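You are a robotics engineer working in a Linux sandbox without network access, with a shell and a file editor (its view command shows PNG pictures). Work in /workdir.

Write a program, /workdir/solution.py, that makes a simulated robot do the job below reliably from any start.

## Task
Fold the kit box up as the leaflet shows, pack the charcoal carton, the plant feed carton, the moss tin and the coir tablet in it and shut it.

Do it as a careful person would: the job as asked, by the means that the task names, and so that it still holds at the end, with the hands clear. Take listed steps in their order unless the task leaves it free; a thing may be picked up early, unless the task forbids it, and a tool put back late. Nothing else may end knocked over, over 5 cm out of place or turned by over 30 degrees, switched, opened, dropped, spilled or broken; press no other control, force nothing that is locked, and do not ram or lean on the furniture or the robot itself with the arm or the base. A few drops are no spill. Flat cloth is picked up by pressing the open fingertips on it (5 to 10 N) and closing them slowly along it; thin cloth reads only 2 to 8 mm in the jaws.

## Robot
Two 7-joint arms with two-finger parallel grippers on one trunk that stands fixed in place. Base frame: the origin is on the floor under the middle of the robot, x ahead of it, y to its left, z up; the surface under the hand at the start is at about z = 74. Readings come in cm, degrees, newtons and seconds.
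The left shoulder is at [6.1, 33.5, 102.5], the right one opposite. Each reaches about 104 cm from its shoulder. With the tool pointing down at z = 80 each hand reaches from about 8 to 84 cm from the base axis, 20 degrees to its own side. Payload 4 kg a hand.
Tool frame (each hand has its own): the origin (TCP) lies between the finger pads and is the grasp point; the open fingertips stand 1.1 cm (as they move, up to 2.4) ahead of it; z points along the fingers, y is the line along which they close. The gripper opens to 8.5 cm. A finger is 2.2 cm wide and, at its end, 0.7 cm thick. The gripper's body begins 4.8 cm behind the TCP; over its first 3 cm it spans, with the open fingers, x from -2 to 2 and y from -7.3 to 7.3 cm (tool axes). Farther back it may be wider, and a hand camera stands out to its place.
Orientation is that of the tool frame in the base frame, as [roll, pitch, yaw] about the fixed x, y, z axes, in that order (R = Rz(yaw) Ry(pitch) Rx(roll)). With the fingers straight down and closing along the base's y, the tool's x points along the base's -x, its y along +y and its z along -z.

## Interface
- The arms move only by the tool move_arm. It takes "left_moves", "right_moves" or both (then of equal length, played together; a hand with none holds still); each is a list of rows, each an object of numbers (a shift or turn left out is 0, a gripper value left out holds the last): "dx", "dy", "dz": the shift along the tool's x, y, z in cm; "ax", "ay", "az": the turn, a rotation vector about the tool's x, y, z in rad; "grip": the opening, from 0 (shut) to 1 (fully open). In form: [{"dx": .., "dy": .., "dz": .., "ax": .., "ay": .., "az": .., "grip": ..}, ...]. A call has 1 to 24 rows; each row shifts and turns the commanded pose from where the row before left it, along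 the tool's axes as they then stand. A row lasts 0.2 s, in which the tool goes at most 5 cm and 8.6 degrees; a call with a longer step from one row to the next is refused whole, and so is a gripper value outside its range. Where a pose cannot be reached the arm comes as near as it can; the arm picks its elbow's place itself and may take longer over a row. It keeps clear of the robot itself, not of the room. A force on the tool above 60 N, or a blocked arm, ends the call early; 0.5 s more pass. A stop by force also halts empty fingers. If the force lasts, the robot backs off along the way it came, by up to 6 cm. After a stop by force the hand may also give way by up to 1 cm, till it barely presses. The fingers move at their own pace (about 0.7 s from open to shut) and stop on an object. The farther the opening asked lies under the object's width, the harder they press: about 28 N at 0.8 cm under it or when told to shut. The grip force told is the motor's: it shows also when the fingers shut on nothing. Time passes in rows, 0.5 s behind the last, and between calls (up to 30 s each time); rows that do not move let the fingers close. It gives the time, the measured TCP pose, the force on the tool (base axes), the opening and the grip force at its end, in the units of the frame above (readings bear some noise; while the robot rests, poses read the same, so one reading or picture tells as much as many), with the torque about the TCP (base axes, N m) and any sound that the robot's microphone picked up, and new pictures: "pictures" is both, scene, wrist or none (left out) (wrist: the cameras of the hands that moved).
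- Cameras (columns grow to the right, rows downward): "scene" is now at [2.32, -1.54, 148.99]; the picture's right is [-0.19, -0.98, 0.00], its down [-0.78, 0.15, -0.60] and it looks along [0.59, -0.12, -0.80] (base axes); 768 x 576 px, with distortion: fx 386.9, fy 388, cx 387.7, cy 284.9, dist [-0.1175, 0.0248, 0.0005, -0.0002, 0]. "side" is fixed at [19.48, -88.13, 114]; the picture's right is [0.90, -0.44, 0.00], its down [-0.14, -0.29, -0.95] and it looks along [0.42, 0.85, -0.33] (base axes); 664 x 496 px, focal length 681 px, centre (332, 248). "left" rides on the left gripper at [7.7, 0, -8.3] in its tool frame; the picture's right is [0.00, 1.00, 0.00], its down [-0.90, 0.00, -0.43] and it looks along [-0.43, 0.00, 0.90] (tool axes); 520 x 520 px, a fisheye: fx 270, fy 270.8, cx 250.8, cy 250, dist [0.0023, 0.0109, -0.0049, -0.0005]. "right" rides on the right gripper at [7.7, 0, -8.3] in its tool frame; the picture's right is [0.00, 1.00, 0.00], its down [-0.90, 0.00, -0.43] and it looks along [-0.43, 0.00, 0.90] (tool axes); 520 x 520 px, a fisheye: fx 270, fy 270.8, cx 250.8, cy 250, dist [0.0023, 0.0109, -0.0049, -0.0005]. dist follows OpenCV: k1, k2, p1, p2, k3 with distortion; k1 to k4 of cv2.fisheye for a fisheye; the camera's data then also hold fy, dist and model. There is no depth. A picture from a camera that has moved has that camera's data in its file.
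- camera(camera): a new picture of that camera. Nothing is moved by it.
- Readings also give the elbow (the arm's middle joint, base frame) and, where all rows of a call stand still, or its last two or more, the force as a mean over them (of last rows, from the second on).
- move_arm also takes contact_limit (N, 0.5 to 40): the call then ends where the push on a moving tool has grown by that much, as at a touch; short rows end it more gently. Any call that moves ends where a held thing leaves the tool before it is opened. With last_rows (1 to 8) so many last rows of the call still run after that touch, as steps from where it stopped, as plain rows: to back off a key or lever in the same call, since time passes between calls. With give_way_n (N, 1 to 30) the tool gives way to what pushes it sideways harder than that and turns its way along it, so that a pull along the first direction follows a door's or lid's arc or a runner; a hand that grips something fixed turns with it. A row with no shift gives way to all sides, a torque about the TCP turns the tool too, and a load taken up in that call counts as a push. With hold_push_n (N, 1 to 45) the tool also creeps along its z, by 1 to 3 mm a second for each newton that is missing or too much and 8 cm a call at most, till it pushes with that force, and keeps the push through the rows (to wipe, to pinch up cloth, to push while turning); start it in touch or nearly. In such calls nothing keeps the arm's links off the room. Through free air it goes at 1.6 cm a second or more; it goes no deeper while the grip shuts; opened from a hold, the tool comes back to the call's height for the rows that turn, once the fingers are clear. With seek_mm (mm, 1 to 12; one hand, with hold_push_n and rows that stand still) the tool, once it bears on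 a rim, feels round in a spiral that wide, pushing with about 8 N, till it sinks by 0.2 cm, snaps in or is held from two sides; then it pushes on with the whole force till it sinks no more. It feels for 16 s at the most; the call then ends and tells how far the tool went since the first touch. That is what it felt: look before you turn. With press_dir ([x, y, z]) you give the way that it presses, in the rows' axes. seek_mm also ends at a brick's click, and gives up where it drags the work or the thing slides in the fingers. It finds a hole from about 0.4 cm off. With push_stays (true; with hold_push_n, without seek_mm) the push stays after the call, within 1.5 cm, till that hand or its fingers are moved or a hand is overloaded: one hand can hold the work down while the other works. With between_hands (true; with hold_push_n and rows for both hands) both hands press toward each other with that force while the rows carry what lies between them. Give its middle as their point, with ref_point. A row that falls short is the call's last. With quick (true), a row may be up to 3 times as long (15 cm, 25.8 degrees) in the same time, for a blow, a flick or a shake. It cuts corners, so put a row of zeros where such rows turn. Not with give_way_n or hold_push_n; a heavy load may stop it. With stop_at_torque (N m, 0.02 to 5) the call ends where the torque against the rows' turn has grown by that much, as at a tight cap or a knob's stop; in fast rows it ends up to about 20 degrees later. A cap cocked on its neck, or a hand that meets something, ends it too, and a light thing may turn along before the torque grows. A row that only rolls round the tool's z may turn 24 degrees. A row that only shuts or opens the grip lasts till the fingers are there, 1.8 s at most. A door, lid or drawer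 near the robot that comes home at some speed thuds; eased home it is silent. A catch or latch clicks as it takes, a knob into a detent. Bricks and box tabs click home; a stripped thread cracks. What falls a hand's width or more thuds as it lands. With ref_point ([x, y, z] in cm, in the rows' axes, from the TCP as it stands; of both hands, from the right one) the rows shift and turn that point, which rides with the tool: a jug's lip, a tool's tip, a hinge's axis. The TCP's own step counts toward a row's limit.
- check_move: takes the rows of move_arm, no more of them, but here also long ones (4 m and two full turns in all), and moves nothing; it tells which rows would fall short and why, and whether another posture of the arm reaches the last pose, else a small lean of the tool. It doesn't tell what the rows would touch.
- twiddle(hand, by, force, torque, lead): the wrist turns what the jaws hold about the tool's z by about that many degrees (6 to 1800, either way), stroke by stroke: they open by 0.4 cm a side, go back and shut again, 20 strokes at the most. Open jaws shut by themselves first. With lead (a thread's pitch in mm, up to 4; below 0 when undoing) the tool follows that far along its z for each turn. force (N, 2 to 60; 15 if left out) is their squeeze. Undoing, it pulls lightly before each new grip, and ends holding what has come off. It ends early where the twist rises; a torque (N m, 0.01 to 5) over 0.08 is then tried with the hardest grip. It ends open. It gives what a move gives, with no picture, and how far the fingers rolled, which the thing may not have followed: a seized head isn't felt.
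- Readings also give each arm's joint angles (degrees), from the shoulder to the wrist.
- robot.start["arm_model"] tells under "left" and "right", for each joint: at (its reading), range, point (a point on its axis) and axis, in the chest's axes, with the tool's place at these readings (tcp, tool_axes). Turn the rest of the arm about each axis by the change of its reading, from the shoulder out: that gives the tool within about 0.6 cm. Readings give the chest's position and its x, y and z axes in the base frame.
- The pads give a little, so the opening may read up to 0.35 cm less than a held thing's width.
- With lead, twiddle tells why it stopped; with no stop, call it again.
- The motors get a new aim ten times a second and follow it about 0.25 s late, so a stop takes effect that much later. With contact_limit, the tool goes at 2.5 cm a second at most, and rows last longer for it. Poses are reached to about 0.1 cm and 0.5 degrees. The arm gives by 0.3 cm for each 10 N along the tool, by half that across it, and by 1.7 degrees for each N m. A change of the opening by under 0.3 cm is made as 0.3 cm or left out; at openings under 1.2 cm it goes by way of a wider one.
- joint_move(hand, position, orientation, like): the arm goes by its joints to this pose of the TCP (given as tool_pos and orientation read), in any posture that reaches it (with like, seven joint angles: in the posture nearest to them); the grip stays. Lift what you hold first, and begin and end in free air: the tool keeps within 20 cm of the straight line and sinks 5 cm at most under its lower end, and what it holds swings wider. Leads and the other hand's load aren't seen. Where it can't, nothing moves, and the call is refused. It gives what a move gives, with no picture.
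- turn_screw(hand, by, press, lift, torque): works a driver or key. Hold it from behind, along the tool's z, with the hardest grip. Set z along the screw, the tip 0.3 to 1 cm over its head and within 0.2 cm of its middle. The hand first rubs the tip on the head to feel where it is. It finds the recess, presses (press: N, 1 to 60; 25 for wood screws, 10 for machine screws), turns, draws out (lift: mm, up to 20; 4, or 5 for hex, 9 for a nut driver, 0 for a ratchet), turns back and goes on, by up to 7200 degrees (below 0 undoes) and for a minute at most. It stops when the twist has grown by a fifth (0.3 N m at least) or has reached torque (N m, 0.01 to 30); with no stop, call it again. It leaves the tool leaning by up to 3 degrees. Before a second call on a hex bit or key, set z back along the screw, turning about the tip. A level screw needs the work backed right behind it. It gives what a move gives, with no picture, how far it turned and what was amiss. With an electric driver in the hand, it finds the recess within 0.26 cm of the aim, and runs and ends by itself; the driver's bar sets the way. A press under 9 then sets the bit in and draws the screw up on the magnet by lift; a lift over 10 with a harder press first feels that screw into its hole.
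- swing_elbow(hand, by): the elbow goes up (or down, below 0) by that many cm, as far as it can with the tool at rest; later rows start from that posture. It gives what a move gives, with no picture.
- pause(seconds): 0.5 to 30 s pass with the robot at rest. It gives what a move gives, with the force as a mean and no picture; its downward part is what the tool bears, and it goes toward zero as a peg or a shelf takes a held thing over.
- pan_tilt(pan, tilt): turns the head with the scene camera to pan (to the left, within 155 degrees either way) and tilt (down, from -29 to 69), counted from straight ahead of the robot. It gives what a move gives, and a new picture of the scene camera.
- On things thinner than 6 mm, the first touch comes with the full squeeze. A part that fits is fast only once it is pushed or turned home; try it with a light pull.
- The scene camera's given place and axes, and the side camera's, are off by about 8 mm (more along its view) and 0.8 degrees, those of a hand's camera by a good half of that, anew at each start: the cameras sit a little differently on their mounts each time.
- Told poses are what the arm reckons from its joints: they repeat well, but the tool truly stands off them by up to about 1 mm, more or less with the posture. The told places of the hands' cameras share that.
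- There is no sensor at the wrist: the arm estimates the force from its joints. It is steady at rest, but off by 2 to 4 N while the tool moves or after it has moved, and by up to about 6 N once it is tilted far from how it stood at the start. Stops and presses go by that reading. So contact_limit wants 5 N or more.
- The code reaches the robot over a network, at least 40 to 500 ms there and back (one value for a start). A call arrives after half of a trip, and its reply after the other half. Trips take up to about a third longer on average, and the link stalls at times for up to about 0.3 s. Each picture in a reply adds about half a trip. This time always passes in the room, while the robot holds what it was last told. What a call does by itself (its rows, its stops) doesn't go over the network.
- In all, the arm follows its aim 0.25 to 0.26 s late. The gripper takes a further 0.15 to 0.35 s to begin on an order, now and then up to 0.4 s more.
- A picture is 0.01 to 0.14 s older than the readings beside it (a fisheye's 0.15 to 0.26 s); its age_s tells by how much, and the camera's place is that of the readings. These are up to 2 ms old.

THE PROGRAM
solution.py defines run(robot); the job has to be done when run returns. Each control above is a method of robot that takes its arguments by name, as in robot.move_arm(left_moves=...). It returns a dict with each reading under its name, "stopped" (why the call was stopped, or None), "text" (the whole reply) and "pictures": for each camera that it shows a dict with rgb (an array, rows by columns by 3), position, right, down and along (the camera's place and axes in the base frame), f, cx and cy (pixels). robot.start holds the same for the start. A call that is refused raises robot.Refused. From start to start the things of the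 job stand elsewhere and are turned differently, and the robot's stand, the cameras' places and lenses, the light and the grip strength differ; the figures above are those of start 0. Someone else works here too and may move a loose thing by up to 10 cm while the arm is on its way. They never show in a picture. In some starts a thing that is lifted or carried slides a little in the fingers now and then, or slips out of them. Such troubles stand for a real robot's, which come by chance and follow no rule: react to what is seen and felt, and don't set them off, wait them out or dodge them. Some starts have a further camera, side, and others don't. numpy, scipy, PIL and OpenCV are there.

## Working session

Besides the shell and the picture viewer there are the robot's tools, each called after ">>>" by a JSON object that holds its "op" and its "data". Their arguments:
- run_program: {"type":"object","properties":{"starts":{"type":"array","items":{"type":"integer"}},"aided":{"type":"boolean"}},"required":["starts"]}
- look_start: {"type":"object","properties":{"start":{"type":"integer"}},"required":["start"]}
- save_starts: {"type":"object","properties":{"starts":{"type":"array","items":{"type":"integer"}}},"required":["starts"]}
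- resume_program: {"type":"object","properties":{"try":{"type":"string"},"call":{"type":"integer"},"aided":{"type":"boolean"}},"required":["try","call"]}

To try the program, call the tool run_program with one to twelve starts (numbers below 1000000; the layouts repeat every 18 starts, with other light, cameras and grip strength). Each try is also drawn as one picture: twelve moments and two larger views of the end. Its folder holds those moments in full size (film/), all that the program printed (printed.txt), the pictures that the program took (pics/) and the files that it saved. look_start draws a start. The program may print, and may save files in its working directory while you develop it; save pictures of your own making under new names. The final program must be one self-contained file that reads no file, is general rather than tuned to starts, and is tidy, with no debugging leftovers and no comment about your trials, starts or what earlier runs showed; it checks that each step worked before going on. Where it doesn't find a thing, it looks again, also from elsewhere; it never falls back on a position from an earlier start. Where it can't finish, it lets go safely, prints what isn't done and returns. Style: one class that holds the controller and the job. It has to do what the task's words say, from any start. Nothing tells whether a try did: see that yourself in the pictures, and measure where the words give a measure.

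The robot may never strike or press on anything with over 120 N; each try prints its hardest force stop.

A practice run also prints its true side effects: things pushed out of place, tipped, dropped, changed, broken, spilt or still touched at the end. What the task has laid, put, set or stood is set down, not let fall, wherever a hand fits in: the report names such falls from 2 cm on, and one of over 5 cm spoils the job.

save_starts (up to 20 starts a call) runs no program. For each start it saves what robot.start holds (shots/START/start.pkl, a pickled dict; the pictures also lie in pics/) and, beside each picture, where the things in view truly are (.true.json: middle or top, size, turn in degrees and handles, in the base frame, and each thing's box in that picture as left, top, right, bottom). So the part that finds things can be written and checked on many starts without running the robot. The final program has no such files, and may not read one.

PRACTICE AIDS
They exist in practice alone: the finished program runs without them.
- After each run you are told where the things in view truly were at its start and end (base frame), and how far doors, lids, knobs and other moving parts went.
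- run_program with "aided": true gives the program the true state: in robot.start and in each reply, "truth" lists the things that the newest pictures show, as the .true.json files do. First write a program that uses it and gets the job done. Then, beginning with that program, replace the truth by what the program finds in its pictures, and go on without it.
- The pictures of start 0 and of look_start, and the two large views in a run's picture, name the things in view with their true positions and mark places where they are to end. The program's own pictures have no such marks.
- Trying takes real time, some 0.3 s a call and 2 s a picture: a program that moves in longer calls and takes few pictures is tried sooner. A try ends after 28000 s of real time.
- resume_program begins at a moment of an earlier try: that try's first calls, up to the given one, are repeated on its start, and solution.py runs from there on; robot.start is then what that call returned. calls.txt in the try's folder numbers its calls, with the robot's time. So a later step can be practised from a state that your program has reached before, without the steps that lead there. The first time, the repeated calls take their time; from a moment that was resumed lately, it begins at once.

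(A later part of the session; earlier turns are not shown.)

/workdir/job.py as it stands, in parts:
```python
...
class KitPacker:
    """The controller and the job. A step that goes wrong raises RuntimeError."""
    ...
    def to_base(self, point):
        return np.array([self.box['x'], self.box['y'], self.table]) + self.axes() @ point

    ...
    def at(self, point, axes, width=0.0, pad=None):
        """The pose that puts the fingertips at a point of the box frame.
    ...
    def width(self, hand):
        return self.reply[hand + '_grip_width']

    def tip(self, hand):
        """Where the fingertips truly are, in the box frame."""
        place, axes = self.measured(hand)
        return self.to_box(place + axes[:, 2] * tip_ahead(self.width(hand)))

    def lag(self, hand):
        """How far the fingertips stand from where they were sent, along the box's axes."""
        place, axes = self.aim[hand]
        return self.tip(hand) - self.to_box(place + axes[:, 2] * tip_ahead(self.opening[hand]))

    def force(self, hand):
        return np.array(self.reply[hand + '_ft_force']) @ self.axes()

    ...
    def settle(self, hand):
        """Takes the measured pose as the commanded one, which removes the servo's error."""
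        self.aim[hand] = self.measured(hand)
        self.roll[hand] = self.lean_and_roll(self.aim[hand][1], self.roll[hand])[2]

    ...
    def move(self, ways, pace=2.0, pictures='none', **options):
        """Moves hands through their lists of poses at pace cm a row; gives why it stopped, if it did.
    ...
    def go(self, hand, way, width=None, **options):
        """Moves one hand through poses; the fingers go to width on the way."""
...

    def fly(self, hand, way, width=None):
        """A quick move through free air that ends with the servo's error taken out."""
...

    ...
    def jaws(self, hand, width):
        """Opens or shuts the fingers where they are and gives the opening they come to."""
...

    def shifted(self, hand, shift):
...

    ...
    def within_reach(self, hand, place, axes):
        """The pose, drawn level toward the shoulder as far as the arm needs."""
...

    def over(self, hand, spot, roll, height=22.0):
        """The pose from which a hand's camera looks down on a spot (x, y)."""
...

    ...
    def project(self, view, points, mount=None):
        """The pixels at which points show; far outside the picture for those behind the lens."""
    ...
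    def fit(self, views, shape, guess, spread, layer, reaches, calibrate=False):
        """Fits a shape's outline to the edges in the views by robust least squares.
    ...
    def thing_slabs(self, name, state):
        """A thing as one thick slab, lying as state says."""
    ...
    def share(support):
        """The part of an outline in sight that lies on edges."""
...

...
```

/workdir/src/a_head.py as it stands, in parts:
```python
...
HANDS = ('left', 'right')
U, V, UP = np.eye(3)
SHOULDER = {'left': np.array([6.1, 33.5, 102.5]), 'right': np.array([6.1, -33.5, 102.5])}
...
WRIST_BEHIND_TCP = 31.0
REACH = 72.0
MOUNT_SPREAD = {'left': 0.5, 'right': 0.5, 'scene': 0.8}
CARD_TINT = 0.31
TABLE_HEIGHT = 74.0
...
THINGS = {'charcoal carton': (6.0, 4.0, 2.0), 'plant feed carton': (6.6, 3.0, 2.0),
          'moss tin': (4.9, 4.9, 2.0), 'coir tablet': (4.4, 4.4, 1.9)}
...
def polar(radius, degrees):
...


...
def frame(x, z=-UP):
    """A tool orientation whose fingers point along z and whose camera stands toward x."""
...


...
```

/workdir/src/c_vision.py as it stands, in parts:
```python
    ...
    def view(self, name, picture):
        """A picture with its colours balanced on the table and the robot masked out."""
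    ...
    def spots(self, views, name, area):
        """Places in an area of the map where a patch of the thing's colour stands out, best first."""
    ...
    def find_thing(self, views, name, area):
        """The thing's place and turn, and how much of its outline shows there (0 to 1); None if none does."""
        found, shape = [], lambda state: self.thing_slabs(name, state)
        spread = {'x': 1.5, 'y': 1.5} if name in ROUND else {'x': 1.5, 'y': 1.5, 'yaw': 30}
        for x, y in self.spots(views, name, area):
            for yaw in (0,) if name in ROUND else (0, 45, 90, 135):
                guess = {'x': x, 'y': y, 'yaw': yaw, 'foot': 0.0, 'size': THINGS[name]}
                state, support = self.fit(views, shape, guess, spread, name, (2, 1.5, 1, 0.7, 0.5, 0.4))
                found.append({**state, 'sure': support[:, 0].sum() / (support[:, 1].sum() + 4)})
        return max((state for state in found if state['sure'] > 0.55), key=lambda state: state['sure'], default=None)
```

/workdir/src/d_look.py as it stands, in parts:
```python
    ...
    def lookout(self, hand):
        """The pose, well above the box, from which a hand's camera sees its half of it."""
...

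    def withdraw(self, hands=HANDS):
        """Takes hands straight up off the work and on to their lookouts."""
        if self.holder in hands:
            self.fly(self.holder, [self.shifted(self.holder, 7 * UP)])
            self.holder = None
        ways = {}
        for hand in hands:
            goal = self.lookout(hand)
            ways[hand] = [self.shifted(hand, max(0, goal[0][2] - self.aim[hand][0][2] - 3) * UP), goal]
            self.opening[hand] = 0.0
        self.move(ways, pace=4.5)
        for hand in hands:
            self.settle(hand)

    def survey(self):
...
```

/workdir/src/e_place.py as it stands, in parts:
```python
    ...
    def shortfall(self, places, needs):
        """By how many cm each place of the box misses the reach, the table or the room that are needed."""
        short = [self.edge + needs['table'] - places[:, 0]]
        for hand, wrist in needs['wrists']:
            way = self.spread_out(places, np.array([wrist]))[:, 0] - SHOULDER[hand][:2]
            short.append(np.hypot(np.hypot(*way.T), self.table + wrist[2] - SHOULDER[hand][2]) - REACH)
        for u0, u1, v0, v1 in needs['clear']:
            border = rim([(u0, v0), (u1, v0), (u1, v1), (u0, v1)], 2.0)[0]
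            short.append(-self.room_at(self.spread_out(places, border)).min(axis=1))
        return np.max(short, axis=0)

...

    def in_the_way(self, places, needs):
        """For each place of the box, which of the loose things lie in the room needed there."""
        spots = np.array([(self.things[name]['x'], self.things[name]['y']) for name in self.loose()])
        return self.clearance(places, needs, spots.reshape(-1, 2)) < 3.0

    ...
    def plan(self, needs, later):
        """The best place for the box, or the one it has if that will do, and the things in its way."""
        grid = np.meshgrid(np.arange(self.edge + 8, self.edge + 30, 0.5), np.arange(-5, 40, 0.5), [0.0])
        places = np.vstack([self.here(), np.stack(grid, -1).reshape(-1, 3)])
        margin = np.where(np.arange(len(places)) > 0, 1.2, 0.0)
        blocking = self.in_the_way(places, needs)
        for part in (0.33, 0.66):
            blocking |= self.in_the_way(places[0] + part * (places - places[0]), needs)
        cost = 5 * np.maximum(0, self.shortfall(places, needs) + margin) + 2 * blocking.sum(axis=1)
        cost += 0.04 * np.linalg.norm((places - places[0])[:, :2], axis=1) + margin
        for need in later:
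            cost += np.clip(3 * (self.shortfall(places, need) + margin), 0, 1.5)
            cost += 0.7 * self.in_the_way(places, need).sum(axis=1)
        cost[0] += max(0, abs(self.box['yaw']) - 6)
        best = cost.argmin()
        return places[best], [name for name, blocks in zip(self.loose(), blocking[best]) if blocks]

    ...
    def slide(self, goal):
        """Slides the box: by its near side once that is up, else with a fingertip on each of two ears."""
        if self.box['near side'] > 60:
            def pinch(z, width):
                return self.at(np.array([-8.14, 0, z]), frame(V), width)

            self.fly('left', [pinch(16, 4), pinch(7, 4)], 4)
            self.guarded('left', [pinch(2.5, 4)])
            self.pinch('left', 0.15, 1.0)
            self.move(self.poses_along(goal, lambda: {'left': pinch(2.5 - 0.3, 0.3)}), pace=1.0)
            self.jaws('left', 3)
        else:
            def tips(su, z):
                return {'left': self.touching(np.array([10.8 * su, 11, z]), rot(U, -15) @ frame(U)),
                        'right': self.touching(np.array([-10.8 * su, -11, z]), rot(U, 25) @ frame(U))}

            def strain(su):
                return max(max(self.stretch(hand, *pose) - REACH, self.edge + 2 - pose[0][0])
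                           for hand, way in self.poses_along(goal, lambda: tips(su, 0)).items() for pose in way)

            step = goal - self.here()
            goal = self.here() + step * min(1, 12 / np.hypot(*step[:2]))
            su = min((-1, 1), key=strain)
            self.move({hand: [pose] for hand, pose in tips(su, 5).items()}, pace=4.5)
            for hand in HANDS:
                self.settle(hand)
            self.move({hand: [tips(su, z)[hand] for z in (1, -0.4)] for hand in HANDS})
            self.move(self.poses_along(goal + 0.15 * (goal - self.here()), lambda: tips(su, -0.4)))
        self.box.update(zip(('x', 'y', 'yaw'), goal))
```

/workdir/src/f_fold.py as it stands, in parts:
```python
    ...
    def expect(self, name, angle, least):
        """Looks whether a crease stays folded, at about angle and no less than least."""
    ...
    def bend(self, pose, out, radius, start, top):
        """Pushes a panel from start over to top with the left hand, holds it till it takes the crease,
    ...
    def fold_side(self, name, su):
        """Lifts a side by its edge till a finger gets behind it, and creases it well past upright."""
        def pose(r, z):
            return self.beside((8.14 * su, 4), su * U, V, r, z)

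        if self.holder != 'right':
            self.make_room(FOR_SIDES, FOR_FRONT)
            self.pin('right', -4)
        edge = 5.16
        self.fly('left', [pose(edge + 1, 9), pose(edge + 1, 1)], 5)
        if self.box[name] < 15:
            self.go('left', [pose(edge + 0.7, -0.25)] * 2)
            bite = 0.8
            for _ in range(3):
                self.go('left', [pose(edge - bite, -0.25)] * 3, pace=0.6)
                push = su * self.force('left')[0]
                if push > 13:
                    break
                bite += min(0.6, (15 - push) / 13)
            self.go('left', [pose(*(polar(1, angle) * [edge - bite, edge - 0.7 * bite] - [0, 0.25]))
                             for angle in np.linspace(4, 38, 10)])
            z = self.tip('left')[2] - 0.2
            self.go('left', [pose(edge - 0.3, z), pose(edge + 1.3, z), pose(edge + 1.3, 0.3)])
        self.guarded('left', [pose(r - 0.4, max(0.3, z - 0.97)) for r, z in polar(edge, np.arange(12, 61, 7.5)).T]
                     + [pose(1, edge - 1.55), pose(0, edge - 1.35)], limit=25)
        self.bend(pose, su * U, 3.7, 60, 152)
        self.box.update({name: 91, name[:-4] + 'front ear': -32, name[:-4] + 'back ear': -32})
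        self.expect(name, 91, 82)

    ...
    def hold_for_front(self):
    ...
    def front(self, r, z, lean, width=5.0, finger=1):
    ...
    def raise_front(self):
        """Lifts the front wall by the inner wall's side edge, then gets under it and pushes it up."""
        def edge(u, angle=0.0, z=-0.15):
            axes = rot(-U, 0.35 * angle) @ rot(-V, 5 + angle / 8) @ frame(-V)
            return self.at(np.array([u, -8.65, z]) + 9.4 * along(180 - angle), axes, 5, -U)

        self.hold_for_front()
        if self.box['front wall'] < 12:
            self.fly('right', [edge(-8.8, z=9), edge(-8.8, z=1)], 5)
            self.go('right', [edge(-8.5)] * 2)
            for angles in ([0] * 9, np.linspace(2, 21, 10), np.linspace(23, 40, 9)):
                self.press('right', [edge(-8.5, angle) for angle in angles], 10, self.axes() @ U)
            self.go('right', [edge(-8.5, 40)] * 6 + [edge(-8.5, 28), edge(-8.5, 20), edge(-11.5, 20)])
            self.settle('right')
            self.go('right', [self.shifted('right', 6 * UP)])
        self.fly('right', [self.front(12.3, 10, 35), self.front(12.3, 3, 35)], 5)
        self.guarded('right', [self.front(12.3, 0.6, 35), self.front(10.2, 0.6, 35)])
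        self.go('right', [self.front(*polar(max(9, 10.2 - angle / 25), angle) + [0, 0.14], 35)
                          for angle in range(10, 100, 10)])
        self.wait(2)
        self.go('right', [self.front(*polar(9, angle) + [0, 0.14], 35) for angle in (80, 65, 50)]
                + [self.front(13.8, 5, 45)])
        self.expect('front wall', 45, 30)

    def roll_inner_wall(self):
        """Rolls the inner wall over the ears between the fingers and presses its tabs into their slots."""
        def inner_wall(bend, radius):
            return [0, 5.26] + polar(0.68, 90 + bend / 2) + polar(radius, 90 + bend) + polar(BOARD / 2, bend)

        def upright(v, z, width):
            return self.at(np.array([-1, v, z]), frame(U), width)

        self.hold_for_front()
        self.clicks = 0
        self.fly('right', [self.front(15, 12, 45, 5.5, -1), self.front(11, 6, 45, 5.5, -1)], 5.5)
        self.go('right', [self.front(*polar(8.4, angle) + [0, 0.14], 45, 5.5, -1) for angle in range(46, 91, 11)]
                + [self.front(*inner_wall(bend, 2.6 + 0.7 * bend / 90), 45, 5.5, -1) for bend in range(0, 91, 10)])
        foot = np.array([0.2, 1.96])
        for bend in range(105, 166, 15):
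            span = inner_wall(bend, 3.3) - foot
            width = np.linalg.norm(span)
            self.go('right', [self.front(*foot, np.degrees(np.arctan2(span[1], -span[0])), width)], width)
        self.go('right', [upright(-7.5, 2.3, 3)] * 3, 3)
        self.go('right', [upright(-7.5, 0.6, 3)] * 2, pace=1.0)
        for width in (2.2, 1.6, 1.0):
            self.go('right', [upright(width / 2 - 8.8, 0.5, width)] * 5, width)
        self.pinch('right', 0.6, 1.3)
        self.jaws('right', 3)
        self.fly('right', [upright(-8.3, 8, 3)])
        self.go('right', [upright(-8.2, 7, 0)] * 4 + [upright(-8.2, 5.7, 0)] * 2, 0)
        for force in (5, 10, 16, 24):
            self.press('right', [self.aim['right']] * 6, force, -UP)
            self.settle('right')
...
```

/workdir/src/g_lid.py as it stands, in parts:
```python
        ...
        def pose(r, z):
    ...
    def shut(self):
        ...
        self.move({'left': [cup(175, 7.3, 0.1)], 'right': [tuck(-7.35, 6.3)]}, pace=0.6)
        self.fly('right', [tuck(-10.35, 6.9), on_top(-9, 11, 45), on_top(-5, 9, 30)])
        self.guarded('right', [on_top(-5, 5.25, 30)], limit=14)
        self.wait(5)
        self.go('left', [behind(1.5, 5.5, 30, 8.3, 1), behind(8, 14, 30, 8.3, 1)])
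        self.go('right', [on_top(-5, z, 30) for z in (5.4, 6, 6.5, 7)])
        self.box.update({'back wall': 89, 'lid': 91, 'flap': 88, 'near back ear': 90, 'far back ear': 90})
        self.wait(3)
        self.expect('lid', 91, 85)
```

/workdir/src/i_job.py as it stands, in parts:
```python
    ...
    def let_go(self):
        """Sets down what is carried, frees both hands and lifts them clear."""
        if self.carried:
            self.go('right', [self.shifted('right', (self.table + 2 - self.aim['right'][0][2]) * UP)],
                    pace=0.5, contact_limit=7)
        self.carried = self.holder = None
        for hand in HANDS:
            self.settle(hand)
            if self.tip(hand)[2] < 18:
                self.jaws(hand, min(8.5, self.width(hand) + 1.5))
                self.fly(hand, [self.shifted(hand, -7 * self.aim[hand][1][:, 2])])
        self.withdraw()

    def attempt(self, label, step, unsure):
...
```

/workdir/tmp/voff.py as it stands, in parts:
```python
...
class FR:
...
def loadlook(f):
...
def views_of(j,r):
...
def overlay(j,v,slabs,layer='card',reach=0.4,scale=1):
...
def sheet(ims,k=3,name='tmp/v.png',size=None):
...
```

```bash
cd /workdir && python3 - <<'EOF'
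import re
def sub(f, a, b, n=1):
    s = open(f).read(); assert s.count(a) >= 1, (f, a); open(f, 'w').write(s.replace(a, b, n))

# sides: felt edge, hold, deeper crease
sub('src/f_fold.py', '''            bite = 0.8
            for _ in range(3):
                self.go('left', [pose(edge - bite, -0.25)] * 3, pace=0.6)
                push = su * self.force('left')[0]
                if push > 13:
                    break
                bite += min(0.6, (15 - push) / 13)
            self.go('left', [pose(*(polar(1, angle) * [edge - bite, edge - 0.7 * bite] - [0, 0.25]))
                             for angle in np.linspace(4, 38, 10)])
''', '''            for _ in range(3):
                self.go('left', [pose(edge - bite, -0.25)] * 3, pace=0.6)
                felt = su * self.tip('left')[0] + self.width('left') / 2 + 0.1
                self.box['x'], self.box['y'], _ = self.to_base(su * (felt - 8.14 - edge) * U)
                if su * self.force('left')[0] > 13:
                    break
            self.go('left', [pose(*(polar(1, angle) * [edge - bite, edge - 0.8 * bite] - [0, 0.25]))
                             for angle in [*np.linspace(4, 30, 8), *[30] * 10, 34, 38]])
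''')
sub('src/f_fold.py', "        edge = 5.16\n", "        edge, bite = 5.16, 1.15\n")
sub('src/f_fold.py', "self.bend(pose, su * U, 3.7, 60, 152)", "self.bend(pose, su * U, 3.7, 60, 154)")
# seat the ears, feel a jam
sub('src/f_fold.py', '''    def roll_inner_wall(self):''', '''    def seat_ears(self):
        """Presses both front ears down to the floor, which sets the sides upright."""
        def astride(z):
            return self.at(np.array([0, -8.6, z]), frame(-V), 8.2)

        self.fly('right', [astride(15), astride(8)], 8.2)
        self.go('right', [astride(6.2)] + [astride(4.7)] * 8 + [astride(6.2)], pace=0.6)
        self.go('right', [astride(14)], pace=4.5)

    def roll_inner_wall(self):''')
sub('src/f_fold.py', '''        self.hold_for_front()
        self.clicks = 0
''', '''        self.hold_for_front()
        self.seat_ears()
        self.clicks = 0
''')
sub('src/f_fold.py', '''            width = np.linalg.norm(span)
            self.go('right', [self.front(*foot, np.degrees(np.arctan2(span[1], -span[0])), width)], width)
''', '''            width = np.linalg.norm(span)
            self.go('right', [self.front(*foot, np.degrees(np.arctan2(span[1], -span[0])), width)], width)
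            if bend <= 135 and self.lag('right')[2] > 0.65:
                raise RuntimeError('the inner wall jams on the ears')
''')
# withdraw in two legs
sub('src/d_look.py', '''        ways = {}
        for hand in hands:
            goal = self.lookout(hand)
            ways[hand] = [self.shifted(hand, max(0, goal[0][2] - self.aim[hand][0][2] - 3) * UP), goal]
            self.opening[hand] = 0.0
        self.move(ways, pace=4.5)
        for hand in hands:
            self.settle(hand)
''', '''        goals = {hand: self.lookout(hand) for hand in hands}
        rises = {hand: goals[hand][0][2] - self.aim[hand][0][2] - 3 for hand in hands}
        if max(rises.values()) > 1:
            self.move({hand: [self.shifted(hand, max(0, rises[hand]) * UP)] for hand in hands}, pace=4.5)
        self.opening.update({hand: 0.0 for hand in hands})
        self.move({hand: [goals[hand]] for hand in hands}, pace=4.5)
        for hand in hands:
            self.settle(hand)
''')
# slide: right hand out of the way
sub('src/e_place.py', '''            self.fly('left', [pinch(16, 4), pinch(7, 4)], 4)
''', '''            self.fly('right', [self.over('right', (goal[0] - 5, min(goal[1], self.box['y']) - 30), 0)])
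            self.fly('left', [pinch(16, 4), pinch(7, 4)], 4)
''')
sub('src/e_place.py', '''        short = [self.edge + needs['table'] - places[:, 0]]''', '''        short = [max(NEAREST, self.edge + needs['table']) - places[:, 0]]''')
sub('src/a_head.py', "REACH = 72.0\n", "REACH = 72.0\nNEAREST = 47.5\n")
sub('src/e_place.py', '''    def in_the_way(self, places, needs):''', '''    def in_the_way(self, places, needs, margin):''')
sub('src/e_place.py', "spots.reshape(-1, 2)) < 3.0", "spots.reshape(-1, 2)) < 3.0 + 0.7 * margin[:, None]")
sub('src/e_place.py', "blocking = self.in_the_way(places, needs)", "blocking = self.in_the_way(places, needs, margin)")
sub('src/e_place.py', "(places - places[0]), needs)", "(places - places[0]), needs, 0 * margin)")
sub('src/e_place.py', "self.in_the_way(places, need).sum", "self.in_the_way(places, need, margin).sum")
sub('src/i_job.py', '''        self.carried = self.holder = None
        for hand in HANDS:
            self.settle(hand)
            if self.tip(hand)[2] < 18:
                self.jaws(hand, min(8.5, self.width(hand) + 1.5))
                self.fly(hand, [self.shifted(hand, -7 * self.aim[hand][1][:, 2])])
        self.withdraw()
''', '''        hands = sorted(HANDS, key=lambda hand: (hand == self.holder, -self.tip(hand)[2]))
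        self.carried = self.holder = None
        for hand in hands:
            self.settle(hand)
            if self.tip(hand)[2] > 18:
                self.fly(hand, [self.within_reach(hand, *self.shifted(hand, 8 * np.sign(SHOULDER[hand][1]) * V))])
                continue
            if self.opening[hand] > 0 or self.width(hand) > 0.15:
                self.jaws(hand, min(8.5, self.width(hand) + 1.5))
            self.fly(hand, [self.shifted(hand, -7 * self.aim[hand][1][:, 2])])
        self.withdraw()
''')
sub('src/g_lid.py', "self.expect('lid', 91, 85)", "self.expect('lid', 91, 80)")
EOF
./build x0.py && cat tmp/voff.py | head -60
```

```text
import sys,json,pickle,time,glob,os,re,numpy as np,cv2
from PIL import Image
os.chdir('/workdir'); os.system('cat src/[a-z]_*.py > job.py')
exec(open('job.py').read())
_d=open('src/dev.py').read().replace("open('log.txt', 'w')","sys.stdout"); exec(_d)
class FR:
    def __init__(s,r): s.start=r
def loadlook(f):
    r=pickle.load(open(f,'rb'))
    for p in r['pictures'].values():
        if p['rgb'].ndim<3: p['rgb']=cv2.imdecode(p['rgb'],1)
    return r
def shot(i):
    r=pickle.load(open(f'shots/{i}/start.pkl','rb')); T={}
    for n in ('scene','left','right','side'):
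        for t in json.load(open(f'shots/{i}/pics/000_{n}.true.json'))['things']: T[t['name']]=t
    r['truth']=list(T.values()); return r
def views_of(j,r):
    j.reply=r; return [j.view(n,p) for n,p in r['pictures'].items() if n in j.mount]
def overlay(j,v,slabs,layer='card',reach=0.4,scale=1):
    im=np.clip(v['colour'],0,255).astype(np.uint8).copy(); im[v['clear']<0.5]//=3; im[v['clear']<0.5,2]+=50
    im=cv2.resize(im,None,fx=scale,fy=scale,interpolation=cv2.INTER_CUBIC)
    idx,face,n,e,ok=j.match_edges(v,slabs,layer,reach); P,_,h=j.stacked(slabs); px=j.project(v,P[idx]+face*h[idx])
    for p,q,o in zip(px,e,ok):
        cv2.circle(im,tuple(int(a) for a in np.round((p+.5)*scale-.5)),1,(255,0,0) if o else (0,0,255),-1)
        if o: im[int(np.clip(round((q[1]+.5)*scale-.5),0,im.shape[0]-1)),int(np.clip(round((q[0]+.5)*scale-.5),0,im.shape[1]-1))]=(0,255,0)
    return im
def sheet(ims,k=3,name='tmp/v.png',size=None):
    if size: ims=[cv2.resize(a,(int(a.shape[1]*size/a.shape[0]),size),interpolation=cv2.INTER_AREA) for a in ims]
    h=max(a.shape[0] for a in ims); w=max(a.shape[1] for a in ims); o=np.zeros((h*((len(ims)+k-1)//k),w*min(k,len(ims)),3),np.uint8)
    for i,a in enumerate(ims): o[h*(i//k):h*(i//k)+a.shape[0],w*(i%k):w*(i%k)+a.shape[1]]=a
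    Image.fromarray(o).save(name)
POSE={'x':3,'y':3,'yaw':8}
```

```bash
cd /workdir && ./lg 030_start35 'pack the moss' 60 200 | grep -v '^      true'
```

```text
===== pack the moss tin call 305 t=700
#306 702s withdraw L[-5.93,15.96,20.65] w0.0 e0.21 j6=63 Fl[1,1,2] R[-6.11,-13.96,20.83] w0.0 e0.11 j6=71 Fr[-2,-3,2]
#307 703s look L[-5.92,16.01,20.71] w0.0 e0.08 j6=63 Fl[0,0,2] R[-6.07,-13.97,20.76] w0.0 e0.08 j6=71 Fr[0,-2,2]
      SEEN 0.95 (51.09,13.91,1.1) BW=30 FBE=86 FFE=90 FS=90 FW=95 FLAP=69 FW=91 IW=88 NBE=84 NFE=90 NS=90 NW=92 WT=92 err [(0.1), (0.0), (0.1)] {} 0.1s
#308 706s pack L[-5.97,39.95,23.61] w0.0 e0.06 j6=70 Fl[1,0,2] Fr[0,-2,2]
#309 708s find Fl[1,-1,1] R[-8.04,-25.06,19.57] w0.0 e0.10 j6=62 Fr[-1,0,4]
#310 708s find Fl[1,-1,1] R[-8.01,-25.01,19.55] w0.0 e0.07 j6=62 Fr[0,1,2]
      THING moss tin (49.5,-11.2,0) sure 0.77 true (49.4, -11.2, 75.0, 169.0, 0)
#311 710s find Fl[1,-1,1] R[-8.14,-24.9,19.56] w0.0 e0.07 j6=62 Fr[1,-2,3]
#312 711s find Fl[1,-1,1] R[-8.13,-24.92,19.57] w0.0 e0.02 j6=62 Fr[1,-2,3]
      THING moss tin (49.4,-11.2,0) sure 0.80 true (49.4, -11.2, 75.0, 169.0, 0)
#313 714s pick Fl[1,0,2] R[-2.07,-24.94,7.06] w6.5 e0.12 j6=47 Fr[0,-2,2]
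#314 715s pick Fl[1,0,2] R[-2.08,-24.97,7.12] w6.5 e0.07 j6=47 Fr[-1,-2,2]
      THING moss tin (49.3,-11.3,0) sure 0.87 true (49.4, -11.2, 75.0, 169.0, 0)
#315 716s pick Fl[0,0,2] R[-2.14,-25.31,4.14] w6.5 e0.16 j6=43 Fr[-1,-2,0]
#316 718s pick Fl[0,0,2] R[-2.22,-25.27,1.09] w6.5 e0.07 j6=39 Fr[1,-1,1]
#317 720s pick Fl[0,0,2] R[-2.16,-25.26,0.76] w4.9 e0.10 j6=39 Fr[1,-2,1]
#318 721s put Fl[0,0,2] R[-2.25,-25.31,3.72] w4.9 e0.11 j6=42 Fr[-2,0,-1]
#319 725s put Fl[2,0,2] R[-2.92,3.92,7.2] w4.9 e0.12 j6=73 Fr[0,-2,1]
#320 726s put Fl[1,0,2] R[-2.89,4.02,3.56] w4.9 e0.11 j6=68 Fr[-1,-2,0]
#321 728s put Fl[1,0,2] R[-2.85,4.01,1.04] w4.9 e0.20 j6=66 Fr[-4,-1,5]
#322 730s put Fl[1,0,2] R[-2.89,4.0,1.12] w5.8 e0.09 j6=66 Fr[-1,-1,2]
#323 731s put Fl[1,0,2] R[-2.91,4.0,10.18] w5.8 e0.13 j6=76 Fr[0,-2,2]
#324 735s withdraw Fl[0,0,2] R[-5.93,-13.95,20.87] w0.0 e0.11 j6=71 Fr[-2,0,0]
#325 736s find Fl[0,0,2] R[-9.05,4.09,19.49] w0.0 e0.14 j6=84 Fr[-1,-2,1]
#326 737s find Fl[0,0,2] R[-9.03,4.07,19.54] w0.0 e0.07 j6=83 Fr[-1,-3,1]
      THING moss tin (48.2,18.1,0) sure 0.58 true (48.2, 18.0, 75.3, -160.0, 0)
===== pack the coir tablet call 326 t=737
#327 740s withdraw L[-5.98,16.17,20.81] w0.0 e0.17 j6=63 Fl[0,0,2] R[-5.89,-13.97,20.72] w0.0 e0.16 j6=70 Fr[0,-1,2]
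#328 742s look L[-5.97,16.13,20.83] w0.0 e0.05 j6=63 Fl[-1,0,2] R[-5.88,-13.98,20.72] w0.0 e0.01 j6=70 Fr[0,-1,2]
      SEEN 0.94 (51.07,13.91,1.0) BW=30 FBE=86 FFE=90 FS=90 FW=95 FLAP=69 FW=91 IW=88 NBE=84 NFE=90 NS=90 NW=92 WT=92 err [(0.1), (0.0), (-0.0)] {} 0.0s
#329 745s pack L[-6.15,39.83,23.6] w0.0 e0.23 j6=70 Fl[1,-1,3] Fr[-1,-1,2]
#330 747s find Fl[1,-1,2] R[11.78,-16.23,19.64] w0.0 e0.11 j6=88 Fr[-1,-1,2]
#331 748s find Fl[1,-1,2] R[11.75,-16.21,19.63] w0.0 e0.05 j6=88 Fr[-2,-2,2]
```

```bash
cd /workdir && cat > tmp/t8.py <<'EOF'
exec(open('tmp/voff.py').read())
r=loadlook('runs/030_start35/look_0326.pkl'); r0=loadlook('runs/030_start35/look_0000.pkl')
j=KitPacker(FR(r0)); vars(j).update(r['job']); vs=views_of(j,r)
ims=[]
for v in vs:
    st={'x':48.2,'y':18.05,'yaw':0,'foot':0.27,'size':THINGS['moss tin']}
    im=overlay(j,v,j.thing_slabs('moss tin',st),'moss tin',0.4,4)
    c=(j.project(v,np.array([48.2,18,75.]))*4).astype(int)
    ims.append(im[max(0,c[1]-240):c[1]+240,max(0,c[0]-240):c[0]+240])
    L=cv2.resize(np.clip(v['moss tin']*200,0,255).astype(np.uint8),None,fx=4,fy=4)
    ims.append(np.dstack([L]*3)[max(0,c[1]-240):c[1]+240,max(0,c[0]-240):c[0]+240])
    print(v['name'], j.fit([v],lambda s:j.thing_slabs('moss tin',s),st,{'x':1,'y':1},'moss tin',(.7,.4))[1])
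sheet(ims,4,size=330)
EOF
python3 tmp/t8.py
```

```text
scene [[15 30]]
right [[30 30]]
```

View /workdir/tmp/v.png

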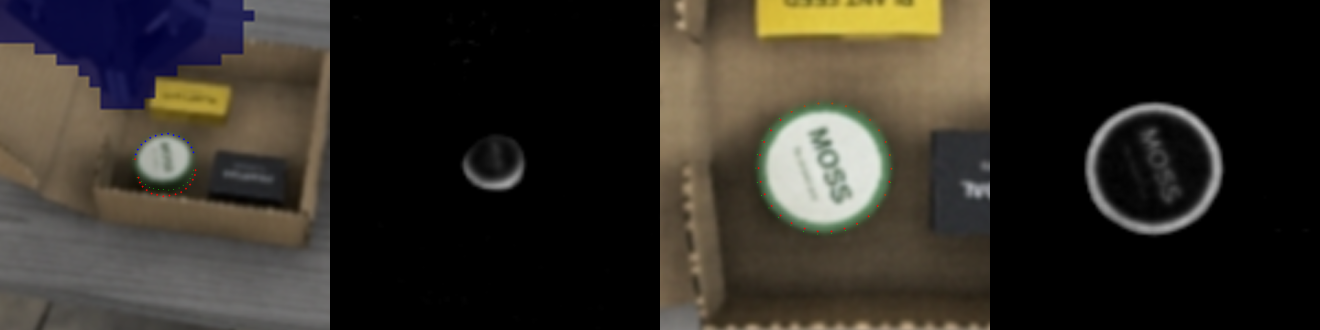

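```bash
cd /workdir && python3 - <<'EOF'
def sub(f, a, b, n=1):
    s = open(f).read(); assert s.count(a) >= 1, (f, a); open(f, 'w').write(s.replace(a, b, n))
sub('src/c_vision.py', "                found.append({**state, 'sure': support[:, 0].sum() / (support[:, 1].sum() + 4)})",
 "                found.append({**state, 'sure': self.share(support * weights)})")
sub('src/c_vision.py', "        for x, y in self.spots(views, name, area):", "        weights = [[1.0 if view['name'] in HANDS else 0.4] for view in views]\n        for x, y in self.spots(views, name, area):")
EOF
./build x0.py
```

```text
(no output)
```

>>> {"op": "run_program", "data": {"starts": [38,43,46,49,52,39,40,41,36,81,37,48], "aided": true}}

```text
start 38: the program ran to its end; ended at 1200 s after 492 calls; force stops 0; side effects: none; picture: runs/031_start38/film.png
truly, at the start (base frame, cm): kit box middle [55.2, 28.4, 74.1], turned -7.0 degrees; charcoal carton middle [43.1, -11.0, 75.0], turned -93.0 degrees; kit box inside top [55.3, 28.6, 74.3], turned -7.0 degrees; plant feed carton middle [76.6, -5.6, 75.0], turned 37.0 degrees; moss tin middle [47.8, -1.7, 75.0], turned -15.0 degrees; coir tablet middle [57.8, 2.1, 74.9], turned 116.0 degrees; kit box left side middle [44.6, 29.8, 74.1], turned to -0.0 degrees (shut 90.0, open 0.0); kit box left front ear middle [43.2, 18.6, 74.1], turned to -0.0 degrees (shut 90.0, open 0.0); kit box front wall middle [53.8, 17.3, 74.1], turned to -0.0 degrees (shut 90.0, open 0.0); kit box left back ear middle [46.0, 40.8, 74.1], turned to 0.0 degrees (shut 90.0, open 0.0); kit box wall top middle [53.5, 14.4, 74.1], turned to -0.0 degrees (shut 90.0, open 0.0); kit box back wall middle [56.7, 39.6, 74.1], turned to -0.0 degrees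 (shut 90.0, open 0.0); kit box inner wall middle [53.1, 11.6, 74.1], turned to -0.0 degrees (shut 90.0, open 0.0); kit box right side middle [65.9, 27.1, 74.1], turned to -0.0 degrees (shut 90.0, open 0.0); kit box right front ear middle [64.5, 15.9, 74.1], turned to -0.0 degrees (shut 90.0, open 0.0); kit box right back ear middle [67.3, 38.2, 74.1], turned to 0.0 degrees (shut 90.0, open 0.0)
truly, at the end (base frame, cm): kit box middle [48.2, 14.6, 74.1], turned 0.0 degrees; charcoal carton middle [43.1, -11.0, 75.0], turned -93.0 degrees; kit box inside top [48.2, 14.7, 74.3], turned 0.0 degrees; plant feed carton middle [76.6, -5.6, 75.0], turned 37.0 degrees; moss tin middle [53.1, -6.9, 75.0], turned -15.0 degrees; coir tablet middle [62.0, -2.9, 74.9], turned 117.0 degrees; kit box left lid wing middle [40.6, 33.9, 82.8], turned to 92.2 degrees (shut 90.0, open 0.0); kit box lid flap middle [48.3, 41.2, 87.1], turned to 70.0 degrees (shut 90.0, open 0.0); kit box lid middle [48.3, 34.6, 81.0], turned to -1.0 degrees (shut 90.0, open 0.0); kit box wall top middle [48.1, 6.2, 79.2], turned to 91.3 degrees (shut 90.0, open 0.0); kit box right lid wing middle [55.8, 33.9, 82.8], turned to 93.7 degrees (shut 90.0, open 0.0); kit box left front ear middle [42.9, 6.3, 76.7], turned to 89.6 degrees (shut 90.0, open 0.0); kit box left back ear middle [42.9, 23.1, 76.7], turned to 85.9 degrees (shut 90.0, open 0.0); kit box front wall middle [48.1, 5.9, 76.7], turned to 89.4 degrees (shut 90.0, open 0.0); kit box inner wall middle [48.1, 6.6, 76.7], turned to 87.9 degrees (shut 90.0, open 0.0); kit box back wall middle [48.2, 25.4, 75.5], turned to 31.5 degrees (shut 90.0, open 0.0)
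truly, parts that move: kit box left side turns from 90 (shut) to 0 (open) degrees: -0 at the start, -0 to 158.4 on the way, 90.4 at the end; kit box left front ear turns from 90 (shut) to 0 (open) degrees: -0 at the start, -70.6 to 147.1 on the way, 89.6 at the end; kit box front wall turns from 90 (shut) to 0 (open) degrees: -0 at the start, -0 to 90.6 on the way, 89.4 at the end; kit box left back ear turns from 90 (shut) to 0 (open) degrees: 0 at the start, -70.6 to 146 on the way, 85.9 at the end; kit box wall top turns from 90 (shut) to 0 (open) degrees: -0 at the start, -6.2 to 97.5 on the way, 91.3 at the end; kit box back wall turns from 90 (shut) to 0 (open) degrees: -0 at the start, -0 to 31.8 on the way, 31.5 at the end; kit box inner wall turns from 90 (shut) to 0 (open) degrees: -0 at the start, -4.1 to 109.5 on the way, 87.9 at the end; kit box right side turns from 90 (shut) to 0 (open) degrees: -0 at the start, -0 to 159.2 on the way, 89.9 at the end
roll the inner wall: the inner wall jams on the ears
crease the wings: a wing did not stay square
pack the charcoal carton: the charcoal carton does not lie still
pack the charcoal carton: the charcoal carton does not lie still
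pack the charcoal carton: the charcoal carton does not lie still
pack the charcoal carton: the charcoal carton does not lie still
Not done: pack the charcoal carton; pack the plant feed carton; pack the moss tin; pack the coir tablet; shut the box

start 43: the program ran to its end; ended at 946 s after 484 calls; force stops 1, the hardest at 60 N; side effects: none; picture: runs/031_start43/film.png
truly, at the start (base frame, cm): kit box middle [55.5, 25.0, 74.1], turned 0.0 degrees; charcoal carton middle [44.6, -13.7, 75.0], turned -70.0 degrees; kit box inside top [55.5, 25.2, 74.3], turned 0.0 degrees; plant feed carton middle [56.6, -2.4, 75.0], turned 177.0 degrees; moss tin middle [45.8, -1.8, 75.0], turned 27.0 degrees; coir tablet middle [65.0, -5.0, 74.9], turned 113.0 degrees; kit box left side middle [44.8, 25.1, 74.1], turned to -0.0 degrees (shut 90.0, open 0.0); kit box left back ear middle [44.9, 36.2, 74.1], turned to 0.0 degrees (shut 90.0, open 0.0); kit box back wall middle [55.6, 36.2, 74.1], turned to -0.0 degrees (shut 90.0, open 0.0); kit box left front ear middle [44.7, 13.8, 74.1], turned to -0.0 degrees (shut 90.0, open 0.0); kit box front wall middle [55.4, 13.8, 74.1], turned to -0.0 degrees (shut 90.0, open 0.0); kit box wall top middle [55.4, 10.9, 74.1], turned to -0.0 degrees (shut 90.0, open 0.0); kit box right side middle [66.2, 24.9, 74.1], turned to -0.0 degrees (shut 90.0, open 0.0); kit box left lid wing middle [46.0, 47.3, 74.1], turned to 0.0 degrees (shut 90.0, open 0.0); kit box inner wall middle [55.4, 8.0, 74.1], turned to -0.0 degrees (shut 90.0, open 0.0); kit box right back ear middle [66.3, 36.1, 74.1], turned to 0.0 degrees (shut 90.0, open 0.0)
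truly, at the end (base frame, cm): kit box middle [48.8, 14.7, 74.1], turned 0.0 degrees; charcoal carton middle [45.4, 13.8, 75.3], turned 84.0 degrees; kit box inside top [48.8, 14.9, 74.3], turned 0.0 degrees; plant feed carton middle [52.6, 18.0, 75.3], turned -89.0 degrees; moss tin middle [51.8, 11.8, 75.3], turned 58.0 degrees; coir tablet middle [51.8, 11.7, 77.2], turned 144.0 degrees; kit box wall top middle [48.8, 6.3, 79.3], turned to 89.5 degrees (shut 90.0, open 0.0); kit box left front ear middle [43.6, 6.3, 76.7], turned to 89.6 degrees (shut 90.0, open 0.0); kit box lid flap middle [48.8, 7.2, 77.1], turned to 87.0 degrees (shut 90.0, open 0.0); kit box left back ear middle [43.4, 23.0, 76.7], turned to 89.5 degrees (shut 90.0, open 0.0); kit box front wall middle [48.8, 6.0, 76.7], turned to 89.4 degrees (shut 90.0, open 0.0); kit box inner wall middle [48.8, 6.7, 76.7], turned to 89.7 degrees (shut 90.0, open 0.0); kit box back wall middle [48.7, 23.5, 76.7], turned to 87.5 degrees (shut 90.0, open 0.0); kit box right front ear middle [54.1, 6.4, 76.7], turned to 89.6 degrees (shut 90.0, open 0.0); kit box lid middle [48.8, 15.4, 79.2], turned to 92.7 degrees (shut 90.0, open 0.0); kit box left lid wing middle [41.1, 15.0, 77.2], turned to 90.1 degrees (shut 90.0, open 0.0)
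truly, parts that move: kit box left side turns from 90 (shut) to 0 (open) degrees: -0 at the start, -0 to 158.2 on the way, 89.8 at the end; kit box left back ear turns from 90 (shut) to 0 (open) degrees: 0 at the start, -69.8 to 145.9 on the way, 89.5 at the end; kit box back wall turns from 90 (shut) to 0 (open) degrees: -0 at the start, -0 to 90.5 on the way, 87.5 at the end; kit box left front ear turns from 90 (shut) to 0 (open) degrees: -0 at the start, -69.8 to 145.2 on the way, 89.6 at the end; kit box front wall turns from 90 (shut) to 0 (open) degrees: -0 at the start, -0 to 90.6 on the way, 89.4 at the end; kit box wall top turns from 90 (shut) to 0 (open) degrees: -0 at the start, -3.8 to 98 on the way, 89.5 at the end; kit box right side turns from 90 (shut) to 0 (open) degrees: -0 at the start, -0 to 159.6 on the way, 89.3 at the end; kit box left lid wing turns from 90 (shut) to 0 (open) degrees: 0 at the start, -0.6 to 153.5 on the way, 90.1 at the end
fold the far side: stopped in row 3 (right hand): the force on the tool passed its limit at 60 N (the readings are from after the stop); the commanded pose is now the measured one
roll the inner wall: the inner wall jams on the ears
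pack the charcoal carton: the charcoal carton is not in the hand
pack the charcoal carton: the charcoal carton is not in the hand
pack the plant feed carton: the plant feed carton does not lie in the box
The box is folded, packed and shut.

start 46: the program ran to its end; ended at 824 s after 398 calls; force stops 0; side effects: none; picture: runs/031_start46/film.png
truly, at the start (base frame, cm): kit box middle [60.4, 10.7, 74.1], turned -6.0 degrees; charcoal carton middle [60.4, -23.7, 75.0], turned 156.0 degrees; kit box inside top [60.4, 10.8, 74.3], turned -6.0 degrees; plant feed carton middle [80.3, -8.0, 75.0], turned 67.0 degrees; moss tin middle [53.4, -14.8, 75.0], turned -36.0 degrees; coir tablet middle [71.2, -17.0, 74.9], turned 14.0 degrees; kit box left side middle [49.8, 11.7, 74.1], turned to -0.0 degrees (shut 90.0, open 0.0); kit box left back ear middle [50.9, 22.8, 74.1], turned to 0.0 degrees (shut 90.0, open 0.0); kit box left front ear middle [48.7, 0.5, 74.1], turned to -0.0 degrees (shut 90.0, open 0.0); kit box back wall middle [61.5, 21.8, 74.1], turned to -0.0 degrees (shut 90.0, open 0.0); kit box front wall middle [59.3, -0.5, 74.1], turned to -0.0 degrees (shut 90.0, open 0.0); kit box wall top middle [59.0, -3.4, 74.1], turned to -0.0 degrees (shut 90.0, open 0.0); kit box right side middle [71.1, 9.6, 74.1], turned to -0.0 degrees (shut 90.0, open 0.0); kit box inner wall middle [58.8, -6.2, 74.1], turned to -0.0 degrees (shut 90.0, open 0.0); kit box right back ear middle [72.2, 20.7, 74.1], turned to 0.0 degrees (shut 90.0, open 0.0); kit box left lid wing middle [52.9, 33.7, 74.1], turned to 0.0 degrees (shut 90.0, open 0.0)
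truly, at the end (base frame, cm): kit box middle [58.5, 3.7, 74.1], turned 0.0 degrees; charcoal carton middle [55.1, 0.7, 75.3], turned -90.0 degrees; kit box inside top [58.5, 3.9, 74.3], turned 0.0 degrees; plant feed carton middle [62.6, 7.0, 75.3], turned 90.0 degrees; moss tin middle [55.6, 7.9, 75.3], turned -7.0 degrees; coir tablet middle [61.8, 0.0, 75.2], turned 44.0 degrees; kit box wall top middle [58.4, -4.7, 79.2], turned to 91.9 degrees (shut 90.0, open 0.0); kit box left front ear middle [53.2, -4.7, 76.7], turned to 89.6 degrees (shut 90.0, open 0.0); kit box lid flap middle [58.4, -3.8, 77.3], turned to 87.6 degrees (shut 90.0, open 0.0); kit box front wall middle [58.4, -5.0, 76.7], turned to 89.4 degrees (shut 90.0, open 0.0); kit box inner wall middle [58.4, -4.3, 76.7], turned to 87.3 degrees (shut 90.0, open 0.0); kit box left back ear middle [53.2, 12.0, 76.7], turned to 89.4 degrees (shut 90.0, open 0.0); kit box back wall middle [58.5, 12.5, 76.7], turned to 87.5 degrees (shut 90.0, open 0.0); kit box lid middle [58.5, 4.4, 79.3], turned to 92.1 degrees (shut 90.0, open 0.0); kit box right front ear middle [63.7, -4.7, 76.7], turned to 89.6 degrees (shut 90.0, open 0.0); kit box left lid wing middle [50.8, 4.1, 77.3], turned to 92.4 degrees (shut 90.0, open 0.0)
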